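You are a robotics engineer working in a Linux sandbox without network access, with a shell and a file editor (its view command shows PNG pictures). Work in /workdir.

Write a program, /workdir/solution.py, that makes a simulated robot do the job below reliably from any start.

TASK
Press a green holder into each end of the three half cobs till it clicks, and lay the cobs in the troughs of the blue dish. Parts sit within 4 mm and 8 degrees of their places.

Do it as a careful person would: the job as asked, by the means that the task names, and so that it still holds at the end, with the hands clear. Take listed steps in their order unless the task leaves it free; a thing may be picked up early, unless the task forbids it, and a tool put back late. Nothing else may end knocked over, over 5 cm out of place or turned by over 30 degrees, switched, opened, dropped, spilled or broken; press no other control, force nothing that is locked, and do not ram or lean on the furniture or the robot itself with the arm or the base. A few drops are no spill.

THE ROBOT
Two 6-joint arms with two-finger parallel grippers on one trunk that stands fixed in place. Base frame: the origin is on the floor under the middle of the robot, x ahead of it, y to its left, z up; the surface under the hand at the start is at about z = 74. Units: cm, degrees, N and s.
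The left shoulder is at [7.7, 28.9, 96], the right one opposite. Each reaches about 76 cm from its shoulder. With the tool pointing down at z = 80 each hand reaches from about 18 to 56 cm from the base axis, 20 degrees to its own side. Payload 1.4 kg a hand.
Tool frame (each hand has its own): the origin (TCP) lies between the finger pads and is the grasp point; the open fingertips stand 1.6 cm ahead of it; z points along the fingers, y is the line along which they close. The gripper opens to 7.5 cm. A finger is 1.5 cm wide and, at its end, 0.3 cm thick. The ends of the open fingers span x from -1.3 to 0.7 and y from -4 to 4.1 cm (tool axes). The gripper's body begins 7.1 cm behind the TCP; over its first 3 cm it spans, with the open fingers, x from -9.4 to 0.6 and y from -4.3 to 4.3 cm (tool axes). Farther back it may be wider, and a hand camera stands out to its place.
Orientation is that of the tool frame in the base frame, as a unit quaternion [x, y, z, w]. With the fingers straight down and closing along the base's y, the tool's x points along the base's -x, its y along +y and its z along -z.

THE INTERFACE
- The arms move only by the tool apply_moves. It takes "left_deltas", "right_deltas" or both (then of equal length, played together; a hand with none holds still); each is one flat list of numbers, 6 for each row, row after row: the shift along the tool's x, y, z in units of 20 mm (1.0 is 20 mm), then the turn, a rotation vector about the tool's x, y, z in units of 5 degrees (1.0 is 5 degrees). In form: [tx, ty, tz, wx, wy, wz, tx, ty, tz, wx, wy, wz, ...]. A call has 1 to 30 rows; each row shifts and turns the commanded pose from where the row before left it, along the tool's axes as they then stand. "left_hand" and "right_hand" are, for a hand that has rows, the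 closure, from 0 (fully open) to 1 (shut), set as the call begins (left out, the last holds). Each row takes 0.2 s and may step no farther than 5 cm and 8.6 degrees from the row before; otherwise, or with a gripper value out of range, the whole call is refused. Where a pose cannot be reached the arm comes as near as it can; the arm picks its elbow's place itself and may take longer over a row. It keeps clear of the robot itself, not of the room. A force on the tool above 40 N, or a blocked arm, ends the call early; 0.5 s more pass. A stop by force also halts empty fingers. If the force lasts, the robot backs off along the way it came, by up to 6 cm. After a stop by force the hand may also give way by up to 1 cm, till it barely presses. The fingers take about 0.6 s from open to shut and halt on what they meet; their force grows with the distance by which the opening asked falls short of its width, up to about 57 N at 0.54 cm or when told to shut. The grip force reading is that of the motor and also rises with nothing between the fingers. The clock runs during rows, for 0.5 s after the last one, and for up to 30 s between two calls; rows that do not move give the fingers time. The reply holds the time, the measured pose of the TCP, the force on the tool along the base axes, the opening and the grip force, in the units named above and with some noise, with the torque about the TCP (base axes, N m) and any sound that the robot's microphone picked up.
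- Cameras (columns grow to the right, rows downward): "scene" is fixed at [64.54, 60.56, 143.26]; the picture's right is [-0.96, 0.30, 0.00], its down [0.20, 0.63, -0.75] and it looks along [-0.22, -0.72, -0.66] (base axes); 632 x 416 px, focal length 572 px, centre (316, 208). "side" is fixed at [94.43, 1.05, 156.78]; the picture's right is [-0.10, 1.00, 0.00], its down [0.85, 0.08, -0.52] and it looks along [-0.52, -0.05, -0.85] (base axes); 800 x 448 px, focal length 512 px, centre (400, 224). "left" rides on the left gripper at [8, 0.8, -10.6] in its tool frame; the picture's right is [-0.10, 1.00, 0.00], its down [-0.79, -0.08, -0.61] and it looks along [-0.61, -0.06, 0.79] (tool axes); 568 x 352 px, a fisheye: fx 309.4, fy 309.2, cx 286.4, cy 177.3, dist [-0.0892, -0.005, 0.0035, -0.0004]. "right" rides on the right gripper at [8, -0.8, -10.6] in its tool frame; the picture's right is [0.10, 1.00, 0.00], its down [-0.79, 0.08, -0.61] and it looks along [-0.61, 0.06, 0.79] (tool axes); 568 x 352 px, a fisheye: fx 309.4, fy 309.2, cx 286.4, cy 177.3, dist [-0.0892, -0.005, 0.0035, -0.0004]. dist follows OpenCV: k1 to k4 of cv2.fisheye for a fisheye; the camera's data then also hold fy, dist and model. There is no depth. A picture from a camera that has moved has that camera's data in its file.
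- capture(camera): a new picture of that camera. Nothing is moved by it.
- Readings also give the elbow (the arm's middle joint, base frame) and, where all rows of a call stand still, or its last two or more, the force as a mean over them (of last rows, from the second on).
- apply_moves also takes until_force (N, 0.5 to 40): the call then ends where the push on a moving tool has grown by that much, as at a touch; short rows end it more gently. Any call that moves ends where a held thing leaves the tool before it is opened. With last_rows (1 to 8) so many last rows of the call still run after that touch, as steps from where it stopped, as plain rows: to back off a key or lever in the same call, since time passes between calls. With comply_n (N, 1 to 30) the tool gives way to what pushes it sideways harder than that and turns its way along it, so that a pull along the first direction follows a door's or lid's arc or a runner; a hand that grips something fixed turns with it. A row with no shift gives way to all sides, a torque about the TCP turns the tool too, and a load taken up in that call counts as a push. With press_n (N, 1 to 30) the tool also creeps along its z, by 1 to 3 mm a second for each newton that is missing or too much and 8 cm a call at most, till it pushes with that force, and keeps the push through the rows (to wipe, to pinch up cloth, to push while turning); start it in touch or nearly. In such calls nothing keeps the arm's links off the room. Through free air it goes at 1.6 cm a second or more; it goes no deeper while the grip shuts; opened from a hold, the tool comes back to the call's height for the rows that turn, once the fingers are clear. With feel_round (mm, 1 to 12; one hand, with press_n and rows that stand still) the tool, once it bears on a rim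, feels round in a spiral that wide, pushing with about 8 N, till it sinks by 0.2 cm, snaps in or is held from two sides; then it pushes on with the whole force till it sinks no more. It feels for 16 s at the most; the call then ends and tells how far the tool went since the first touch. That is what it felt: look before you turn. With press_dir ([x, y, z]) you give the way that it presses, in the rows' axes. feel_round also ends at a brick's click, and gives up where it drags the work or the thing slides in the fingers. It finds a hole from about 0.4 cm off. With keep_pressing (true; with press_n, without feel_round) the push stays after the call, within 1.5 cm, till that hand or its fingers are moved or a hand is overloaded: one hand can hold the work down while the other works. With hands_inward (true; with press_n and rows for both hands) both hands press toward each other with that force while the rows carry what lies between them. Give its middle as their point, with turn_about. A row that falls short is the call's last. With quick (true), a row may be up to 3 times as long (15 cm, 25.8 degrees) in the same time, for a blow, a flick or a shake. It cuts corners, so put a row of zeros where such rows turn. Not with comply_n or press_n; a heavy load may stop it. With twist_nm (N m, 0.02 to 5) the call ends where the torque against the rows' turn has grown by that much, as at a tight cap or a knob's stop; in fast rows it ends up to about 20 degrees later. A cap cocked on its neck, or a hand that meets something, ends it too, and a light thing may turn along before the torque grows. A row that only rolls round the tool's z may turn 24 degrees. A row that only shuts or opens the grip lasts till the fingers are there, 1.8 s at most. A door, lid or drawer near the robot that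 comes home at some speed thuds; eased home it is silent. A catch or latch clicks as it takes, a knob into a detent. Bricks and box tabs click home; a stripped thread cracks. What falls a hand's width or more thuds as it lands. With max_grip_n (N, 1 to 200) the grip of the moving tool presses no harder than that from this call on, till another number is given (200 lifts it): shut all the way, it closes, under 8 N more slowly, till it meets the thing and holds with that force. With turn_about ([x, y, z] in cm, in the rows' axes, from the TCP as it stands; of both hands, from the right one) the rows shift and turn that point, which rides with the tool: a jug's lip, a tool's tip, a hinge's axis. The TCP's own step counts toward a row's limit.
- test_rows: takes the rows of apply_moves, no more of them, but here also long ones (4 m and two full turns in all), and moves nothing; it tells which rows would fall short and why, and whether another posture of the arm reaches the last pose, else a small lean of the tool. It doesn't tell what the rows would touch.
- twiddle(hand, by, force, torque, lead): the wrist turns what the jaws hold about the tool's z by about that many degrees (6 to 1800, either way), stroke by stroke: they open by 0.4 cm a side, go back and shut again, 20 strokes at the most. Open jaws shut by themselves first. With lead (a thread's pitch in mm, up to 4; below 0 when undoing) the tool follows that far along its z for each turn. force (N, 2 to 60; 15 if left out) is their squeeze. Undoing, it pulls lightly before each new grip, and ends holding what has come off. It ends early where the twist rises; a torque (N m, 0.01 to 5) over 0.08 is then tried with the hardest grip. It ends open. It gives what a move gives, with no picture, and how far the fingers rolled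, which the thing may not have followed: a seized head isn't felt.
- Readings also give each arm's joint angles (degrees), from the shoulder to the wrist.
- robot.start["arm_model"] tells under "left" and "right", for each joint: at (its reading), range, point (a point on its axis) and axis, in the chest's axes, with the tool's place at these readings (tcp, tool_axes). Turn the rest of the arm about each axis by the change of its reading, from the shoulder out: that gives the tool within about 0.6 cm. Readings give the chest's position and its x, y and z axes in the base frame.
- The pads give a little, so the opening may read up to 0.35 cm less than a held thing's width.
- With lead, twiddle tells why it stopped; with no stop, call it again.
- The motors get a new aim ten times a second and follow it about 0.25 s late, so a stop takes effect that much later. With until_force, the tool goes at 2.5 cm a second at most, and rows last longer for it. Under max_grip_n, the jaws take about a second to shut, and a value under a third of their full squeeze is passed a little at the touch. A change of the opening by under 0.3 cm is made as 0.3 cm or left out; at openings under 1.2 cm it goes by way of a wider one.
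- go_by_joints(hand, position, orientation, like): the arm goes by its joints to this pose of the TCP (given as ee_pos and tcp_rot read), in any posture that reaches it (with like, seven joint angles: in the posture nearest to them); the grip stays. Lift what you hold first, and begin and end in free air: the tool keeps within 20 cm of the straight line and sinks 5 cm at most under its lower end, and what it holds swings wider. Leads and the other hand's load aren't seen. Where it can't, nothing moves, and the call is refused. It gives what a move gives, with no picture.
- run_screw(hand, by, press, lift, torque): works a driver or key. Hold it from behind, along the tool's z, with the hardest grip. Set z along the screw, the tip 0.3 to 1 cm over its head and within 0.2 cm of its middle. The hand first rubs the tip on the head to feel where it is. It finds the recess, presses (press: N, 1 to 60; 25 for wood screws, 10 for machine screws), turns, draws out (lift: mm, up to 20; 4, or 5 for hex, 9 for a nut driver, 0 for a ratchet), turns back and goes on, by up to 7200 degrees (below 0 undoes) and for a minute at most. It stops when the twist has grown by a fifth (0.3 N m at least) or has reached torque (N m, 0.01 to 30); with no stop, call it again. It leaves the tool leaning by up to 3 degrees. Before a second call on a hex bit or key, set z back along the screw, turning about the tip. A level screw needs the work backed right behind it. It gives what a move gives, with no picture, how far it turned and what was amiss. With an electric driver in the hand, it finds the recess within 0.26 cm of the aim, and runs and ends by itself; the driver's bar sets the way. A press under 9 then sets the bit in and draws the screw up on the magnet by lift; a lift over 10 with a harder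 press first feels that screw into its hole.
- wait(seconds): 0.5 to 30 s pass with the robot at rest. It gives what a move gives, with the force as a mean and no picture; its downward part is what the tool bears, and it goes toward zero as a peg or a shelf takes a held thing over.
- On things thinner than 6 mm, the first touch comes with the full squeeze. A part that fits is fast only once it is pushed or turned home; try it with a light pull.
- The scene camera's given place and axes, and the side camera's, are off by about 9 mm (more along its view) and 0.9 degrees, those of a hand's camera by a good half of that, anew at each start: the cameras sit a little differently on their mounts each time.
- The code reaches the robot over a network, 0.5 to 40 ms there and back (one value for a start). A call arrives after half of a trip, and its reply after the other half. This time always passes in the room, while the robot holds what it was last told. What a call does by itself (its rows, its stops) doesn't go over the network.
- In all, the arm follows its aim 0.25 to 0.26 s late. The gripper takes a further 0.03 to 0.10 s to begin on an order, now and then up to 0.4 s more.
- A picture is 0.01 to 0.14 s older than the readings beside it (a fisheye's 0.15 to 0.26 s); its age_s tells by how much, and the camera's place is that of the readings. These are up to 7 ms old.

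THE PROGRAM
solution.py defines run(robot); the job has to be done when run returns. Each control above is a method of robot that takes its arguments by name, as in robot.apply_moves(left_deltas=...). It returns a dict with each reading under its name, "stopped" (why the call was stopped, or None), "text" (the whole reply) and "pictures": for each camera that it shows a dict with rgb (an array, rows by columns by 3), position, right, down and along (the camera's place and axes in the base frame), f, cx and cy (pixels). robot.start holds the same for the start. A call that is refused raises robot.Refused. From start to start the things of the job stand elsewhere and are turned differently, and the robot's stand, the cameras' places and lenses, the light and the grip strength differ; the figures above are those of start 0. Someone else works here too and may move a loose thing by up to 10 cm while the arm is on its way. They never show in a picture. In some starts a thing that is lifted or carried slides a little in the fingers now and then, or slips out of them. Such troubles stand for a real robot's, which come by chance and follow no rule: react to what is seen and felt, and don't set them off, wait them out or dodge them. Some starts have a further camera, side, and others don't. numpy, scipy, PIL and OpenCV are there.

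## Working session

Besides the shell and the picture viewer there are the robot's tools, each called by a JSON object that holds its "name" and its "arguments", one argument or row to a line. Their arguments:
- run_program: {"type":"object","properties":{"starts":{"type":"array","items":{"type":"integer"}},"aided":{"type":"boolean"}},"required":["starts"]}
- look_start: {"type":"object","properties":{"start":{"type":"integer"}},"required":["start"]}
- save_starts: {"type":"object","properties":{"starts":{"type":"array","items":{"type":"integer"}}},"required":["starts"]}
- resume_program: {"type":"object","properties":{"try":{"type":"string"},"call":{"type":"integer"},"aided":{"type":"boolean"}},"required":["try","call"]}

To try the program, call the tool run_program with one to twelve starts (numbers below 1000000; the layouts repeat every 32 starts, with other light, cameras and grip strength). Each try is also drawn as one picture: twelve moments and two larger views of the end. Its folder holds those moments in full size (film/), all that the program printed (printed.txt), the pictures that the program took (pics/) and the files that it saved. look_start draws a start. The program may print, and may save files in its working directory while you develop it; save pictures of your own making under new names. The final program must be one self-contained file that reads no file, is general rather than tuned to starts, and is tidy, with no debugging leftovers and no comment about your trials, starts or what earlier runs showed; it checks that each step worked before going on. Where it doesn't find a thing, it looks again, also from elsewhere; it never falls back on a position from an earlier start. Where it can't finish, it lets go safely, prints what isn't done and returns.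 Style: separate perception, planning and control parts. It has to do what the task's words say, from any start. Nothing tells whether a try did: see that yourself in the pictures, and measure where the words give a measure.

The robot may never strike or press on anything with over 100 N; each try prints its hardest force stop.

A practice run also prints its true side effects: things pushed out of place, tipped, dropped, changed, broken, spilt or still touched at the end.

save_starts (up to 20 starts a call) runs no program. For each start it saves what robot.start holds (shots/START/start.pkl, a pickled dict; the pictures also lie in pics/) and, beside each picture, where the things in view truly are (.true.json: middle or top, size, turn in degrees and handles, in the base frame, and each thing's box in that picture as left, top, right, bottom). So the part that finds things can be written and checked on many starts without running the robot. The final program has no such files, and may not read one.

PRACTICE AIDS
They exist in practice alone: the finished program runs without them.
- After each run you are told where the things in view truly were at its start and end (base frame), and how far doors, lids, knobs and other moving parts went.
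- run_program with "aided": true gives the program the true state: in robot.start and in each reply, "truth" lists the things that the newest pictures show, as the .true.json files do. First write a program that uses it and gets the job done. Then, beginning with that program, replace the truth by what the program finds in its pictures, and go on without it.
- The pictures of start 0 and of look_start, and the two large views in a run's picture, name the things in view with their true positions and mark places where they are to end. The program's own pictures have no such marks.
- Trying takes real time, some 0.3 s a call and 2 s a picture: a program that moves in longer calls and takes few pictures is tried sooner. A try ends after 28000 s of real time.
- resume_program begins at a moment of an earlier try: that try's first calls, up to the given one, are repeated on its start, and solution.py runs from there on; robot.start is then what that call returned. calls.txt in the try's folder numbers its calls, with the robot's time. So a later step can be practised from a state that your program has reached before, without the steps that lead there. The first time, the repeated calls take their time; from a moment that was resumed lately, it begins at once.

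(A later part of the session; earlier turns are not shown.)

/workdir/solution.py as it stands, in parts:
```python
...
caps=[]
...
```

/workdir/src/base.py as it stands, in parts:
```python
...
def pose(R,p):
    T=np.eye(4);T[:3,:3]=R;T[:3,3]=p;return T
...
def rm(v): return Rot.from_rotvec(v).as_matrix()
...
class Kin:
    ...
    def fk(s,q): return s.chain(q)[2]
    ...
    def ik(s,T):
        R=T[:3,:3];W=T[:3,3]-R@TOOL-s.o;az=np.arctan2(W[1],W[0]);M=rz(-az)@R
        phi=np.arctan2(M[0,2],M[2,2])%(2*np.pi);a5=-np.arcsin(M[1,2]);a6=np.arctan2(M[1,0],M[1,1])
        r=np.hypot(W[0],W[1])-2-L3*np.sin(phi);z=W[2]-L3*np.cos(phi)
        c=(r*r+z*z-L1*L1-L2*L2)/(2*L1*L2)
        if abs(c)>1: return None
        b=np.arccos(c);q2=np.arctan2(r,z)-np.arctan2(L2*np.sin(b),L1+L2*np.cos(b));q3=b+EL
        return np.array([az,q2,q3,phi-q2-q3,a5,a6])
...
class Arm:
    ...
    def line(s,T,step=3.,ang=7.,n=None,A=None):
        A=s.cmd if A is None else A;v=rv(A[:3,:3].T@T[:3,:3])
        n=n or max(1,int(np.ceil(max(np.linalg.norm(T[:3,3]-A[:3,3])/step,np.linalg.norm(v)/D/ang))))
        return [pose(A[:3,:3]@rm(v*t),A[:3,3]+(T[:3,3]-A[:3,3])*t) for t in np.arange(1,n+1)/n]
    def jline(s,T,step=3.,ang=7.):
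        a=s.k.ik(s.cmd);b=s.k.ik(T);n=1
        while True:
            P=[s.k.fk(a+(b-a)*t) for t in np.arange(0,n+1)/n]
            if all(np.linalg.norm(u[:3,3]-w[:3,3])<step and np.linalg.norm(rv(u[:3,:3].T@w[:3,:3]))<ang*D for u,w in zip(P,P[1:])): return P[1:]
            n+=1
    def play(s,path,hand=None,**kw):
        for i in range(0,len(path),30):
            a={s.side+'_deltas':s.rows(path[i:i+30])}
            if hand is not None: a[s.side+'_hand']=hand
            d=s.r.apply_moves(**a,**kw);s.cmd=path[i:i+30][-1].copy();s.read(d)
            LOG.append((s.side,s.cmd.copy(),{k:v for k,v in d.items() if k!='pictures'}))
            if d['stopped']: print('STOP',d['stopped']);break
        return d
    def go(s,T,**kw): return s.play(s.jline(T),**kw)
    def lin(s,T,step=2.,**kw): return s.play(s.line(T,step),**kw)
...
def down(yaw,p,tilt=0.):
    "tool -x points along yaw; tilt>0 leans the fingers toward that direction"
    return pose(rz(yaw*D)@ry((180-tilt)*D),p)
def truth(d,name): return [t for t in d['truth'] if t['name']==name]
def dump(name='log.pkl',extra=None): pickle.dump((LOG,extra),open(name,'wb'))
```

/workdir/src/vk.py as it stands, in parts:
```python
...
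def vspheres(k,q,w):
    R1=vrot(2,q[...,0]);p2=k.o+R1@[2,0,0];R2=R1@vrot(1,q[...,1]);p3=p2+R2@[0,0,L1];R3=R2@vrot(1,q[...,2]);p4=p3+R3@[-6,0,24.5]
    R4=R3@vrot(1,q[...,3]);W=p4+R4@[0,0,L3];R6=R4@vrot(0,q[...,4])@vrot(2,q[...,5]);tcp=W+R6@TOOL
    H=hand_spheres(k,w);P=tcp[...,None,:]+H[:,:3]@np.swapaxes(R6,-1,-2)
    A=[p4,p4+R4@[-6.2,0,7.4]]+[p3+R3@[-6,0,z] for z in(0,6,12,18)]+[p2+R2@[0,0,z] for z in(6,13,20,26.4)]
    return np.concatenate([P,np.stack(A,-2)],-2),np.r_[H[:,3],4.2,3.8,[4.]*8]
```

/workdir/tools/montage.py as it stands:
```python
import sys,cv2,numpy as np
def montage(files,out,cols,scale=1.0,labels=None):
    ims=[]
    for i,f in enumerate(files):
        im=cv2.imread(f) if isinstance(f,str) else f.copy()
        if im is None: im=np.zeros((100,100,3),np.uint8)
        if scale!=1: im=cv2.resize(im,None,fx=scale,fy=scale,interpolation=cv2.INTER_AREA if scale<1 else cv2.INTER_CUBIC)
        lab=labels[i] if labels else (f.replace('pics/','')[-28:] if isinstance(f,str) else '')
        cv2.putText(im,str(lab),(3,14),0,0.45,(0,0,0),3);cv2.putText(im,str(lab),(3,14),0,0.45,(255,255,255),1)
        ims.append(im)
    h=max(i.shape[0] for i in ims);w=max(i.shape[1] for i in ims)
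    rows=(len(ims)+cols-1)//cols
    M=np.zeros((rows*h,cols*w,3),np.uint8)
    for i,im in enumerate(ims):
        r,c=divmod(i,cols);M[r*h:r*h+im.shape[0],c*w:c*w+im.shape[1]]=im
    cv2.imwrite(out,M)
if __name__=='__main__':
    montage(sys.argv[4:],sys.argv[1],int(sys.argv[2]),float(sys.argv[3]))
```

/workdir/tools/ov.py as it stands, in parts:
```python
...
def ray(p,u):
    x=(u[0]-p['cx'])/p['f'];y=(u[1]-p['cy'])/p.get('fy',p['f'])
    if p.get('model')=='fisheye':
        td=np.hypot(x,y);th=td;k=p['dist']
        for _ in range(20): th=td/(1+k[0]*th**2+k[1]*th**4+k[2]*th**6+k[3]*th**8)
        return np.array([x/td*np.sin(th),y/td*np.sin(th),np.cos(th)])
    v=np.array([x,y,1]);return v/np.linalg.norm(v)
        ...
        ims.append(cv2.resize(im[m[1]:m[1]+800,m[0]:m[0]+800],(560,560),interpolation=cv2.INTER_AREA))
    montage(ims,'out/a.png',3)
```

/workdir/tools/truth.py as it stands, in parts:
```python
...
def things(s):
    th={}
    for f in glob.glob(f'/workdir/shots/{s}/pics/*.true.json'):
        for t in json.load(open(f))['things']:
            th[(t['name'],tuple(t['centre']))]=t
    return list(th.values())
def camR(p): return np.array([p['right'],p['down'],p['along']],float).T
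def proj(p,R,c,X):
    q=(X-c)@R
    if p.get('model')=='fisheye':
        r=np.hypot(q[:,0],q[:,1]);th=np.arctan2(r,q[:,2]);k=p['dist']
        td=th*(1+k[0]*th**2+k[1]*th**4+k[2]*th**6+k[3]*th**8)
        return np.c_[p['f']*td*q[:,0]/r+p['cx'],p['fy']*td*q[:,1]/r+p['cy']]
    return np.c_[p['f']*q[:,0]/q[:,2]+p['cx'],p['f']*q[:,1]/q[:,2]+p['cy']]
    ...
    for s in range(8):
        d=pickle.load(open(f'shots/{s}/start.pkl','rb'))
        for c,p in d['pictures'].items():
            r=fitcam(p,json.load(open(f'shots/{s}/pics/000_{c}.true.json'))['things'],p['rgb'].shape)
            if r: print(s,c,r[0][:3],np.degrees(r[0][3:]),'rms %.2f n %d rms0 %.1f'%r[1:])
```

{"name": "resume_program", "arguments": {
  "try": "007_start7",
  "call": 28,
  "aided": true
}}

```text
start 7: the program ran to its end; ended at 60 s after 25 calls; force stops 0; side effects: cob is still touched; cob holder5 is still touched; picture: runs/009_start7/film.png
truly, at the start (base frame, cm): corn dish middle [53.3, -1.4, 75.0], turned -126.0 degrees; half corn cob middle [56.1, 24.7, 76.2], turned 39.0 degrees; half corn cob middle [37.3, 8.0, 76.2], turned -126.0 degrees; half corn cob middle [28.7, -4.8, 76.2], turned -94.0 degrees; corn holder middle [63.4, 14.4, 74.9], turned -93.0 degrees; corn holder middle [62.1, 7.0, 74.9], turned -60.0 degrees; corn holder middle [68.2, 9.8, 74.9], turned -133.0 degrees; corn holder middle [37.5, -10.9, 74.9], turned -13.0 degrees; corn holder middle [47.2, -14.5, 74.9], turned 1.0 degrees; corn holder middle [37.5, -22.7, 74.9], turned 78.0 degrees; crooked bamboo piece middle [19.6, -20.4, 75.0], turned -45.0 degrees; zigzag bamboo piece middle [27.8, -29.9, 75.0], turned -133.0 degrees; tee bamboo piece middle [17.0, -32.2, 75.0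], turned -47.0 degrees; thick bamboo piece middle [25.1, -40.4, 75.0], turned 41.0 degrees; leaflet middle [66.3, -22.3, 87.3], turned -134.0 degrees
truly, at the end (base frame, cm): corn dish middle [53.3, -1.4, 75.0], turned -126.0 degrees; half corn cob middle [56.1, 24.7, 76.2], turned 39.0 degrees; half corn cob middle [34.1, -2.3, 86.6], turned 36.0 degrees; half corn cob middle [28.7, -4.8, 76.2], turned -94.0 degrees; corn holder middle [63.4, 14.4, 74.9], turned -93.0 degrees; corn holder middle [62.1, 7.0, 74.9], turned -60.0 degrees; corn holder middle [68.2, 9.8, 74.9], turned -133.0 degrees; corn holder middle [37.5, -10.9, 74.9], turned -13.0 degrees; corn holder middle [47.2, -14.5, 74.9], turned 1.0 degrees; corn holder middle [29.1, -5.9, 87.7], turned 140.0 degrees; crooked bamboo piece middle [19.6, -20.4, 75.0], turned -45.0 degrees; zigzag bamboo piece middle [27.8, -29.9, 75.0], turned -133.0 degrees; tee bamboo piece middle [17.0, -32.2, 75.0], turned -47.0 degrees; thick bamboo piece middle [25.1, -40.4, 75.0], turned 41.0 degrees; leaflet middle [66.3, -22.3, 87.3], turned -134.0 degrees
-3.8 -2.8  0.3] FL [ 3.6  1.3 -3.4] [] 
[('cob', [34.4, -2.5, 86.8], 35.0, 53, [82.7, 91.0]), ('der', [28.3, -6.8, 88.1], 134.0, 82, [86.5, 89.7])]
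5 R 2.67 L -0.17 rel 2.83 dqR [ 0.1  0.2 -0.3  0.1  0.3 -0.1] dqL [ 0.   0.  -0.4  0.1  0.5 -0.1] FR [-3.  -3.  -0.2] FL [ 3.5  2.9 -2.4] [] 
6 R 3.01 L -0.19 rel 3.19 dqR [-0.  -0.2 -0.1 -0.1  0.3 -0.1] dqL [-0.1  0.  -0.5  0.3  0.2 -0.1] FR [-4.4 -4.   0.3] FL [ 5.2  2.5 -2.8] [] 
8 R 3.18 L -0.22 rel 3.40 dqR [ 0.1 -0.  -0.2  0.6  0.4 -0. ] dqL [-0.2  0.  -0.3  0.1  0.2 -0.1] FR [-9.7 -6.   1.1] FL [ 7.1  3.2 -3.9] [] 
[('cob', [34.4, -2.5, 86.8], 36.0, 53, [82.6, 90.9]), ('der', [28.8, -6.4, 87.9], 135.0, 82, [86.3, 89.6])]
10 R 3.36 L -0.16 rel 3.52 dqR [ 0.  -0.2 -0.   0.4  0.3  0. ] dqL [-0.1  0.  -0.3  0.   0.3 -0.2] FR [-10.9  -6.8   1.6] FL [ 7.2  5.3 -3. ] [] 
12 R 3.59 L -0.14 rel 3.73 dqR [ 0.1 -0.1 -0.1  0.3  0.3  0.1] dqL [-0.1  0.  -0.3  0.1  0.3 -0.2] FR [-8.8 -7.5  2.6] FL [10.3  4.8 -5.4] [] 
14 R 3.91 L -0.18 rel 4.09 dqR [ 0.1  0.2 -0.5  0.4  0.4 -0.1] dqL [-0.2  0.  -0.4  0.   0.  -0.2] FR [-10.3  -7.3   2. ] FL [10.3  8.9 -3.8] [] 
[('cob', [34.6, -2.3, 86.8], 36.0, 53, [82.6, 90.9]), ('der', [29.3, -6.0, 87.9], 135.0, 82, [86.2, 89.5])]
16 R 4.19 L -0.28 rel 4.47 dqR [-0.  -0.1 -0.3  0.5  0.4  0.1] dqL [-0.3  0.  -0.4  0.   0.1  0. ] FR [-14.6 -10.    2.6] FL [11.8  8.  -5. ] ['heard: snap'] 
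[('cob', [34.5, -2.3, 86.8], 36.0, 53, [82.7, 90.9]), ('der', [29.5, -5.9, 87.8], 135.0, 82, [86.2, 89.5])]
18 R 4.43 L -0.22 rel 4.65 dqR [ 0.1 -0.1  0.   0.4  0.3  0. ] dqL [-0.4  0.  -0.4  0.4 -0.3  0.1] FR [-17.6 -11.5   2.6] FL [13.8 10.8 -6. ] [] 
20 R 4.54 L -0.21 rel 4.75 dqR [ 0.1 -0.1 -0.1  0.7  0.4 -0.1] dqL [-0.3  0.  -0.4  0.4 -0.1  0.2] FR [-18.4 -13.1   3.2] FL [16.1 11.  -5.9] [] 
[('cob', [34.6, -2.0, 86.6], 36.0, 52, [82.6, 90.7]), ('der', [29.6, -5.6, 87.7], 137.0, 81, [86.0, 89.4])]
22 R 4.65 L -0.24 rel 4.89 dqR [ 0.1 -0.1 -0.2  0.9  0.4 -0.3] dqL [-0.3 -0.1 -0.4  0.1  0.   0.3] FR [-18.8 -12.6   4.4] FL [17.4 10.2 -8.5] [] 
24 R 3.56 L 0.06 rel 3.50 dqR [ 0.4 -0.  -0.3  4.2  0.5 -0.7] dqL [-0.7  0.  -0.2  1.3 -1.9 -0.1] FR [-25.9 -15.7   4.5] FL [19.  13.4 -4.9] ['stops so far: 1', 'stopped in row 5 (right hand): the arm was blocked; the commanded pose is now the measured one'] stopped in row 5 (right hand): the arm was blocked; the commanded pose is now the measured one
[('cob', [34.1, -2.3, 86.6], 36.0, 52, [82.5, 90.6]), ('der', [29.1, -5.9, 87.7], 140.0, 79, [85.9, 89.5])]
```

```bash
cd /workdir; cat > tools/t.py <<'E'
import sys;sys.path.insert(0,'tools')
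from truth import *
import cv2
W=900;can=np.full((W,W,3),255,np.uint8)
col={'corn dish':(255,0,0),'half corn cob':(0,170,255),'corn holder':(0,160,0),'bamboo':(0,0,160),'table':(120,120,120)}
rng=np.random.default_rng(0);V={k:[] for k in col}
for s in range(40):
    d=pickle.load(open(f'shots/{s}/start.pkl','rb'))
    for c,p in d['pictures'].items():
        im=cv2.GaussianBlur(p['rgb'],(3,3),0).astype(float)+3
        for t in json.load(open(f'shots/{s}/pics/000_{c}.true.json'))['things']:
            n='bamboo' if 'bamboo' in t['name'] else t['name']
            if n not in col or 'box' not in t: continue
            l,tp,r,b=t['box'];cx,cy=(l+r)/2,(tp+b)/2;k=.12 if n=='corn holder' else .2
            xs=np.clip((cx+rng.uniform(-k,k,25)*(r-l)).astype(int),0,im.shape[1]-1);ys=np.clip((cy+rng.uniform(-k,k,25)*(b-tp)).astype(int),0,im.shape[0]-1)
            V[n]+=list(im[ys,xs])
            if n=='corn holder' and l>4 and tp>4: V['table']+=[im[tp-3,l-3]]*1
for n in('corn dish','half corn cob','corn holder','bamboo','table'):
    v=np.array(V[n]);a=np.log(v[:,0]/v[:,1]);b=np.log(v[:,2]/v[:,1])
    for x,y in zip(a,b): cv2.circle(can,(int((x+2)*W/3.2),int((1.1-y)*W/3.6)),1,col[n],-1)
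    print(n,np.percentile(v.max(1),[1,10,50,90,99]))
for x in np.arange(-2,1.3,.5): X=int((x+2)*W/3.2);cv2.line(can,(X,0),(X,W),(200,200,200));cv2.putText(can,str(x),(X,15),0,.5,0)
for y in np.arange(-2.5,1.1,.5): Y=int((1.1-y)*W/3.6);cv2.line(can,(0,Y),(W,Y),(200,200,200));cv2.putText(can,str(y),(0,Y),0,.5,0)
cv2.imwrite('out/a.png',can)
E
python3 tools/t.py
```

```text
corn dish [ 34.  51. 104. 132. 171.]
half corn cob [ 37. 131. 189. 237. 256.]
corn holder [ 46.  64.  94. 126. 152.]
bamboo [  3.   49.9 107.  184.  239. ]
table [ 51.02 124.   171.   213.   244.98]
```

View /workdir/out/a.png

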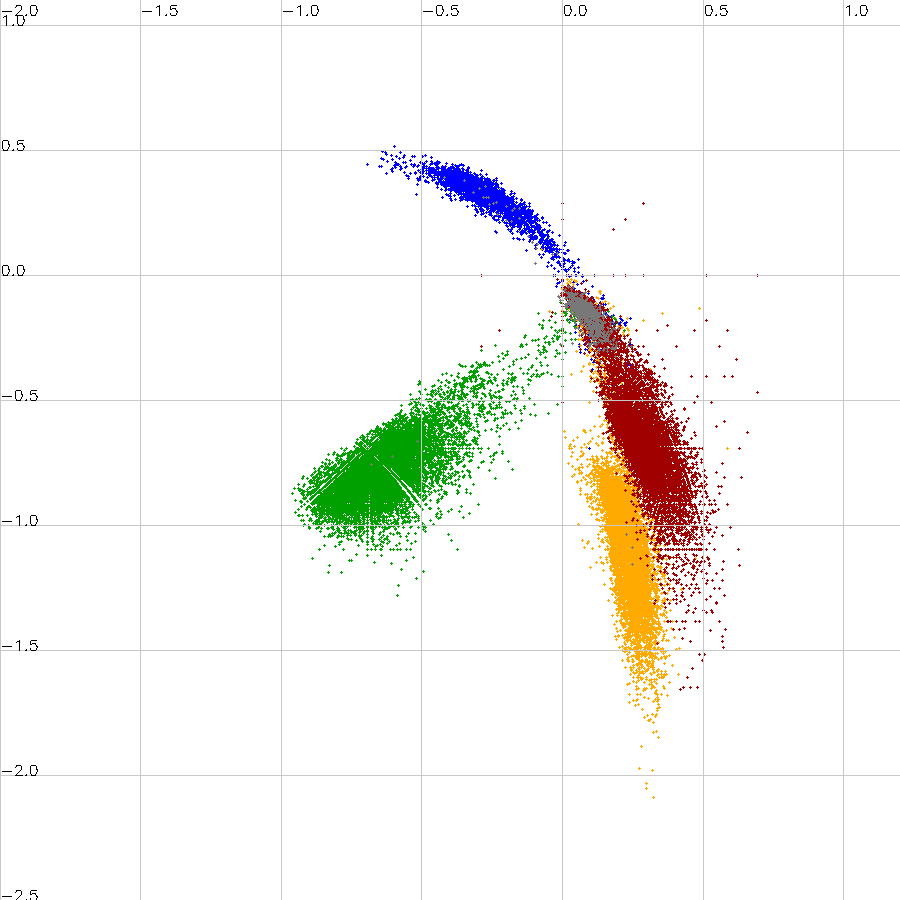

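```bash
cd /workdir; cat > tools/t.py <<'E'
import sys;sys.path.insert(0,'tools')
from ov import *
def bp(s,c,u,z):
    p=pickle.load(open(f'shots/{s}/start.pkl','rb'))['pictures'][c];r=camR(p)@ray(p,u);return p['position']+r*(z-p['position'][2])/r[2]
for z in(89.3,85):
    print(z,bp(18,'side',(629,122),z),bp(18,'side',(516,182),z),bp(0,'side',(654,95),z),bp(0,'side',(222,68),z),bp(2,'scene',(336,74),z),bp(2,'scene',(415,62),z),bp(4,'scene',(463,35),z))
E
python3 tools/t.py
cat > src/exp.py <<'E'
def run(robot):
    A={s:Arm(robot,s) for s in('left','right')};caps=[];rng=np.random.default_rng(1)
    tr=robot.start['truth'];dish=np.array(truth(robot.start,'corn dish')[0]['centre']);ya=truth(robot.start,'corn dish')[0]['yaw']
    n=np.array([np.cos((ya+90)*D),np.sin((ya+90)*D),0]);B=dish[1]>20
    park={'left':down(10,[30,38,100]),'right':down(0,[28,-22,98])}
    for s in A: A[s].go(park[s])
    for c in('scene','side'): caps.append((c,None,robot.capture(camera=c)))
    for s in(['left'] if B else A):
        a=A[s];o=A['right' if s=='left' else 'left'];PO,rO=vspheres(o.k,o.q,7.5);cnt=0
        def ok(q):
            P,r=vspheres(a.k,q,7.5)
            if (P[...,2]-r).min()<81.5: return False
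            if ((P-dish)@n+r-9-.45*(P[...,2]-74)).max()>0: return False
            if (np.linalg.norm(P[...,None,:]-PO,axis=-1)-r[:,None]-rO).min()<4: return False
            if (P[...,:46,0]-r[:46]).min()<19 or (P[...,:46,1]).max()>(66 if B else 48): return False
            return True
        while cnt<(40 if B else 26):
            q=np.radians([rng.uniform(-70,70),rng.uniform(0,80),rng.uniform(35,140),rng.uniform(-50,80),rng.uniform(-50,50),rng.uniform(-110,110)])
            T=a.k.fk(q);c=T[:3,3]+T[:3,:3]@[8,0,-10.6];v=T[:3,:3]@[-.3,0,.954]
            if v[2]>-.6 or not 92<c[2]<112: continue
            hit=c+v*(74-c[2])/v[2]
            if np.linalg.norm(hit-dish+4*n)>13: continue
            q0=a.k.ik(a.cmd)
            if not ok(q0+(q-q0)*np.linspace(.1,1,15)[:,None]): continue
            a.go(T);a.play([a.cmd]*2);d=robot.capture(camera=s);caps.append((s,a.last,d,a.cmd.copy()));cnt+=1
        q0=a.k.ik(a.cmd);a.lin(pose(a.cmd[:3,:3],a.cmd[:3,3]+[-3,0,3]));a.go(park[s])
    pickle.dump((caps,tr),open('caps.pkl','wb'))
E
cat src/base.py src/vk.py src/exp.py > solution.py
```

```text
89.3 [-4.01 45.5  89.3 ] [19.73 47.6  89.3 ] [21.47 40.41 89.3 ] [ 22.32 -40.05  89.3 ] [ 22.36 -39.82  89.3 ] [  3.62 -40.21  89.3 ] [ 17.51 -39.27  89.3 ]
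85 [-8.35 42.68 85.  ] [17.   44.92 85.  ] [16.82 42.91 85.  ] [ 17.73 -42.67  85.  ] [ 19.45 -48.09  85.  ] [ -0.73 -48.5   85.  ] [ 15.72 -45.44  85.  ]
```

{"name": "run_program", "arguments": {
  "starts": [7,21,14],
  "aided": true
}}

```text
start 7: the simulator could not run this start; take another

start 21: the simulator could not run this start; take another

start 14: the simulator could not run this start; take another
```

```bash
cd /workdir; ls runs; for d in $(ls -d runs/01*); do ls $d; ls $d/pics | wc -l; tail -3 $d/printed.txt $d/calls.txt; done; ps aux --sort=-%cpu | head -5
```

```text
003_start3
004_start7
005_start7
006_start7
007_start7
008_start7
009_start7
010_start14
010_start21
010_start7
pics
printed.txt
solution.py
12
pics
printed.txt
solution.py
12
pics
printed.txt
solution.py
12
USER       PID %CPU %MEM    VSZ   RSS TTY      STAT START   TIME COMMAND
root         1  0.2  0.3  64792 12776 ?        S<Ll 09:19   1:01 /process_api --firecracker-init --addr 0.0.0.0:2024 --max-ws-buffer-size 32768 --block-local-connections --log-vsock-port 5002 --control-vsock-port 5001 --listen-vsock-port 2024 --tcp-readiness-only --auth-required
root      2114  0.0  0.0      0     0 ?        I    17:39   0:00 [kdamond.0]
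root        11  0.0  0.0      0     0 ?        I    09:19   0:01 [kworker/0:1-cgroup_pidlist_destroy]tail: option used in invalid context -- 3
tail: option used in invalid context -- 3
tail: option used in invalid context -- 3
```

```bash
cd /workdir; cat > src/watchdog.py <<'E'
import os as _os, threading as _th, time as _time
def _watchdog(limit):
    def bark():
        _time.sleep(limit); print('WATCHDOG', flush=True); _os._exit(3)
    _th.Thread(target=bark, daemon=True).start()
E
cat > tools/t.py <<'E'
import sys;sys.path.insert(0,'tools')
from ov import *
ims=[]
for s,c in((18,'side'),(0,'side'),(2,'scene'),(13,'scene'),(18,'scene'),(31,'scene')):
    p=pickle.load(open(f'shots/{s}/start.pkl','rb'))['pictures'][c];im=(255*(p['rgb'][...,::-1]/255.)**.6).astype(np.uint8).copy()
    C=np.array([[a,b,c] for a in(-6,18) for b in(-44,44) for c in(81,86)])
    for i in range(8):
        for j in range(i):
            if bin(i^j).count('1')==1:
                X=C[i]+(C[j]-C[i])*np.linspace(0,1,30)[:,None];X=X[(X-p['position'])@p['along']>5]
                if len(X): cv2.polylines(im,[proj(p,camR(p),p['position'],X).astype(np.int32)],False,(0,255,0),1)
    ims.append(im)
montage(ims,'out/a.png',2,.85)
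E
timeout 100 python3 tools/t.py
```

```text
(no output)
```

View /workdir/out/a.png

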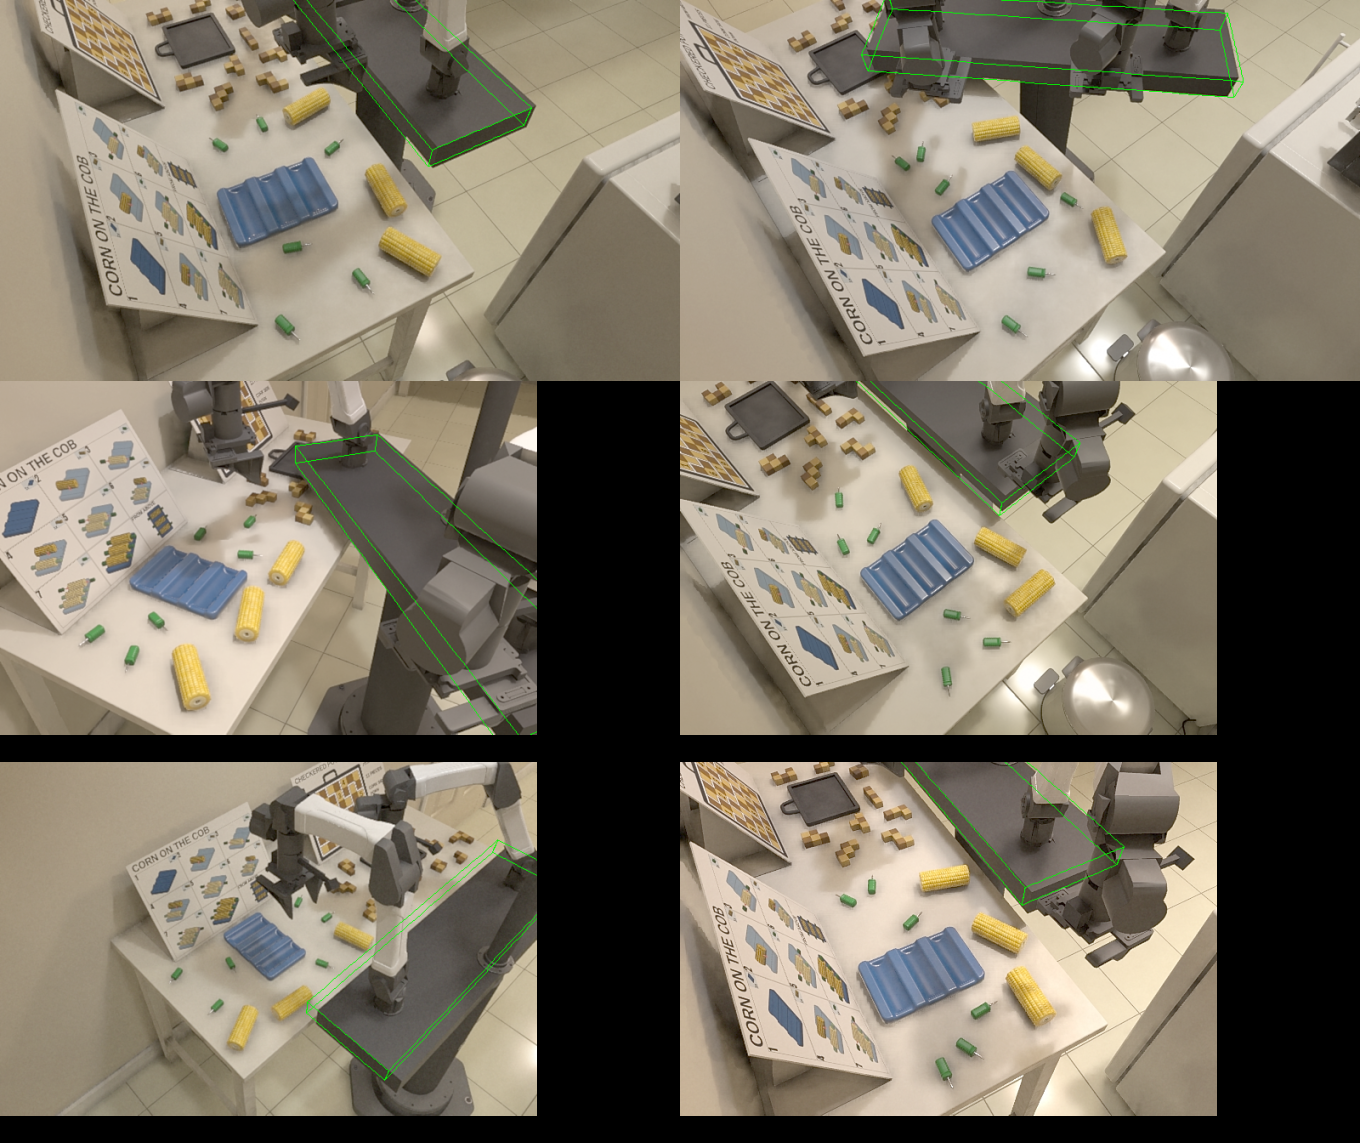

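```bash
cd /workdir; cat > src/exp.py <<'E'
def run(robot):
    _watchdog(900)
    A={s:Arm(robot,s) for s in('left','right')};caps=[];rng=np.random.default_rng(1)
    tr=robot.start['truth'];dish=np.array(truth(robot.start,'corn dish')[0]['centre']);ya=truth(robot.start,'corn dish')[0]['yaw']
    n=np.array([np.cos((ya+90)*D),np.sin((ya+90)*D),0]);B=dish[1]>20
    park={'left':down(10,[34,34,100]),'right':down(0,[32,-24,100])}
    for s in A: A[s].go(park[s])
    for c in('scene','side'): caps.append((c,None,robot.capture(camera=c),None))
    for s in(['left'] if B else A):
        a=A[s];o=A['right' if s=='left' else 'left'];PO,rO=vspheres(o.k,o.q,7.5);cnt=0
        def ok(q):
            P,r=vspheres(a.k,q,7.5)
            if (P[...,2]-r).min()<81.5: return False
            if ((P-dish)@n+r-9-.45*(P[...,2]-74)).max()>0: return False
            if (np.linalg.norm(P[...,None,:]-PO,axis=-1)-r[:,None]-rO).min()<3: return False
            if (P[...,:43,0]-r[:43]).min()<19 or (P[...,:43,1]).max()>(66 if B else 48): return False
            return True
        for it in range(150000):
            if cnt>=(40 if B else 24): break
            q=np.radians([rng.uniform(-70,70),rng.uniform(0,80),rng.uniform(35,140),rng.uniform(-50,80),rng.uniform(-50,50),rng.uniform(-110,110)])
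            T=a.k.fk(q);c=T[:3,3]+T[:3,:3]@[8,0,-10.6];v=T[:3,:3]@[-.3,0,.954]
            if v[2]>-.6 or not 92<c[2]<112: continue
            hit=c+v*(74-c[2])/v[2]
            if np.linalg.norm(hit-dish+4*n)>13: continue
            q0=a.k.ik(a.cmd)
            if not ok(q0+(q-q0)*np.linspace(.3,1,15)[:,None]): continue
            a.play(a.jline(T)+[T]*2);d=robot.capture(camera=s);caps.append((s,a.last,d,a.cmd.copy()));cnt+=1
        print(s,cnt,it)
        a.go(park[s])
    pickle.dump((caps,tr),open('caps.pkl','wb'))
E
cat > tools/mock0.py <<'E'
import sys,pickle,time,os;sys.path.insert(0,'/workdir/tools');sys.path.insert(0,'/workdir/src')
from truth import things
from base import *
class Mock:
    def __init__(s,n):
        s.start=pickle.load(open(f'/workdir/shots/{n}/start.pkl','rb'));s.start['truth']=things(n);s.d=dict(s.start);s.n=0
    def apply_moves(s,**k):
        s.n+=1
        for a in('left','right'):
            if a+'_deltas' in k:
                T=pose(Rot.from_quat(s.d[a+'_tcp_rot']).as_matrix(),s.d[a+'_ee_pos'])
                for r in np.reshape(k[a+'_deltas'],(-1,6)): T=T@pose(rm(r[3:]*5*D),r[:3]*2)
                K=Kin(a);q=K.ik(T)/D;s.d[a+'_ee_pos']=T[:3,3];s.d[a+'_tcp_rot']=Rot.from_matrix(T[:3,:3]).as_quat();s.d[a+'_joint angles']=[K.sg*q[0],q[1],0,q[2],q[3],90+K.sg*q[4],K.sg*q[5]]
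        return dict(s.d)
    def capture(s,camera): return dict(s.d)
import runpy
os.chdir('/tmp')
for n in sys.argv[1:]:
    t=time.time();m=Mock(int(n));runpy.run_path('/workdir/solution.py')['run'](m);print(n,m.n,time.time()-t)
E
cat src/watchdog.py src/base.py src/vk.py src/exp.py > solution.py; timeout 300 python3 tools/mock0.py 7 21 14
```

```text
left 24 3407
right 24 2632
7 56 0.7795395851135254
left 24 3618
right 24 2675
21 54 0.7708890438079834
left 40 4408
14 44 0.5792841911315918
```

{"name": "run_program", "arguments": {
  "starts": [7,21,14],
  "aided": true
}}

```text
start 7: the program ran to its end; ended at 192 s after 106 calls; force stops 0; side effects: none; picture: runs/011_start7/film.png
truly, at the start (base frame, cm): corn dish middle [53.3, -1.4, 75.0], turned -126.0 degrees; half corn cob middle [56.1, 24.7, 76.2], turned 39.0 degrees; half corn cob middle [37.3, 8.0, 76.2], turned -126.0 degrees; half corn cob middle [28.7, -4.8, 76.2], turned -94.0 degrees; corn holder middle [63.4, 14.4, 74.9], turned -93.0 degrees; corn holder middle [62.1, 7.0, 74.9], turned -60.0 degrees; corn holder middle [68.2, 9.8, 74.9], turned -133.0 degrees; corn holder middle [37.5, -10.9, 74.9], turned -13.0 degrees; corn holder middle [47.2, -14.5, 74.9], turned 1.0 degrees; corn holder middle [37.5, -22.7, 74.9], turned 78.0 degrees; crooked bamboo piece middle [19.6, -20.4, 75.0], turned -45.0 degrees; zigzag bamboo piece middle [27.8, -29.9, 75.0], turned -133.0 degrees; tee bamboo piece middle [17.0, -32.2, 75.0], turned -47.0 degrees; thick bamboo piece middle [25.1, -40.4, 75.0], turned 41.0 degrees; leaflet middle [66.3, -22.3, 87.3], turned -134.0 degrees
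truly, at the end (base frame, cm): corn dish middle [53.3, -1.4, 75.0], turned -126.0 degrees; half corn cob middle [56.1, 24.7, 76.2], turned 39.0 degrees; half corn cob middle [37.3, 8.0, 76.2], turned -126.0 degrees; half corn cob middle [28.7, -4.8, 76.2], turned -94.0 degrees; corn holder middle [63.4, 14.4, 74.9], turned -93.0 degrees; corn holder middle [62.1, 7.0, 74.9], turned -60.0 degrees; corn holder middle [68.2, 9.8, 74.9], turned -133.0 degrees; corn holder middle [37.5, -10.9, 74.9], turned -13.0 degrees; corn holder middle [47.2, -14.5, 74.9], turned 1.0 degrees; corn holder middle [37.5, -22.7, 74.9], turned 78.0 degrees; zigzag bamboo piece middle [27.8, -29.9, 75.0], turned -133.0 degrees; crooked bamboo piece middle [19.6, -20.4, 75.0], turned -45.0 degrees; tee bamboo piece middle [17.0, -32.2, 75.0], turned -47.0 degrees; thick bamboo piece middle [25.1, -40.4, 75.0], turned 41.0 degrees; leaflet middle [66.3, -22.3, 87.3], turned -134.0 degrees; iron frame middle [11.0, -47.7, 74.9], turned -135.0 degrees
left 24 3407
right 24 2632

start 21: the program ran to its end; ended at 184 s after 104 calls; force stops 0; side effects: none; picture: runs/011_start21/film.png
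truly, at the start (base frame, cm): corn dish middle [51.6, -3.7, 75.0], turned -133.0 degrees; half corn cob middle [55.4, 21.2, 76.2], turned 6.0 degrees; half corn cob middle [38.4, 6.5, 76.2], turned -135.0 degrees; half corn cob middle [28.6, -6.1, 76.2], turned -136.0 degrees; corn holder middle [69.5, 13.8, 74.9], turned -112.0 degrees; corn holder middle [57.7, 8.7, 74.9], turned -41.0 degrees; corn holder middle [65.1, 4.0, 74.9], turned -156.0 degrees; corn holder middle [47.7, -16.2, 74.9], turned -34.0 degrees; corn holder middle [35.4, -11.4, 74.9], turned 17.0 degrees; corn holder middle [39.1, -18.8, 74.9], turned 29.0 degrees; crooked bamboo piece middle [19.6, -20.4, 75.0], turned -45.0 degrees; zigzag bamboo piece middle [27.8, -29.9, 75.0], turned -133.0 degrees; tee bamboo piece middle [17.0, -32.2, 75.0], turned -47.0 degrees; thick bamboo piece middle [25.1, -40.4, 75.0], turned 41.0 degrees; leaflet middle [71.4, -17.5, 87.3], turned -136.0 degrees
truly, at the end (base frame, cm): corn dish middle [51.6, -3.7, 75.0], turned -133.0 degrees; half corn cob middle [55.4, 21.2, 76.2], turned 6.0 degrees; half corn cob middle [38.4, 6.5, 76.2], turned -135.0 degrees; half corn cob middle [28.6, -6.1, 76.2], turned -136.0 degrees; corn holder middle [69.5, 13.8, 74.9], turned -112.0 degrees; corn holder middle [57.7, 8.7, 74.9], turned -41.0 degrees; corn holder middle [65.1, 4.0, 74.9], turned -156.0 degrees; corn holder middle [47.7, -16.2, 74.9], turned -34.0 degrees; corn holder middle [35.4, -11.4, 74.9], turned 17.0 degrees; corn holder middle [39.1, -18.8, 74.9], turned 29.0 degrees; zigzag bamboo piece middle [27.8, -29.9, 75.0], turned -133.0 degrees; crooked bamboo piece middle [19.6, -20.4, 75.0], turned -45.0 degrees; tee bamboo piece middle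 [17.0, -32.2, 75.0], turned -47.0 degrees; thick bamboo piece middle [25.1, -40.4, 75.0], turned 41.0 degrees; hooked bamboo piece middle [10.5, -23.9, 75.0], turned -131.0 degrees; iron frame middle [11.0, -47.7, 74.9], turned -135.0 degrees
left 24 3618
right 24 2675

start 14: the program ran to its end; ended at 155 s after 86 calls; force stops 0; side effects: none; picture: runs/011_start14/film.png
truly, at the start (base frame, cm): corn dish middle [50.1, 35.7, 75.0], turned -86.0 degrees; half corn cob middle [34.1, 53.4, 76.2], turned -107.0 degrees; half corn cob middle [32.2, 32.5, 76.2], turned -100.0 degrees; half corn cob middle [33.6, 14.0, 76.2], turned -36.0 degrees; corn holder middle [42.8, 56.0, 74.9], turned -46.0 degrees; corn holder middle [49.5, 47.9, 74.9], turned -14.0 degrees; corn holder middle [52.4, 56.5, 74.9], turned -136.0 degrees; corn holder middle [44.9, 22.8, 74.9], turned -4.0 degrees; corn holder middle [56.1, 7.2, 74.9], turned 92.0 degrees; corn holder middle [55.3, 16.6, 74.9], turned 130.0 degrees; crooked bamboo piece middle [38.3, -0.6, 75.0], turned 0.0 degrees; hooked bamboo piece middle [34.3, -9.5, 75.0], turned -86.0 degrees; tee bamboo piece middle [44.8, -10.8, 75.0], turned -2.0 degrees; long bamboo piece middle [37.1, -19.8, 75.0], turned -87.0 degrees; zigzag bamboo piece middle [50.8, -1.5, 75.0], turned -88.0 degrees; thick bamboo piece middle [56.3, -10.8, 75.0], turned 86.0 degrees
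truly, at the end (base frame, cm): corn dish middle [50.1, 35.7, 75.0], turned -86.0 degrees; half corn cob middle [34.1, 53.4, 76.2], turned -107.0 degrees; half corn cob middle [32.2, 32.5, 76.2], turned -100.0 degrees; half corn cob middle [33.6, 14.0, 76.2], turned -36.0 degrees; corn holder middle [42.8, 56.0, 74.9], turned -46.0 degrees; corn holder middle [49.5, 47.9, 74.9], turned -14.0 degrees; corn holder middle [52.4, 56.5, 74.9], turned -136.0 degrees; corn holder middle [44.9, 22.8, 74.9], turned -4.0 degrees; corn holder middle [56.1, 7.2, 74.9], turned 92.0 degrees; corn holder middle [55.3, 16.6, 74.9], turned 130.0 degrees; long bamboo piece middle [37.1, -19.8, 75.0], turned -87.0 degrees; square bamboo piece middle [36.0, -33.2, 75.0], turned -82.0 degrees; hooked bamboo piece middle [34.3, -9.5, 75.0], turned -86.0 degrees; tee bamboo piece middle [44.8, -10.8, 75.0], turned -2.0 degrees; iron frame middle [51.5, -26.0, 74.9], turned -90.0 degrees; stepped bamboo piece middle [43.8, -41.2, 75.0], turned -93.0 degrees
left 40 4408
```

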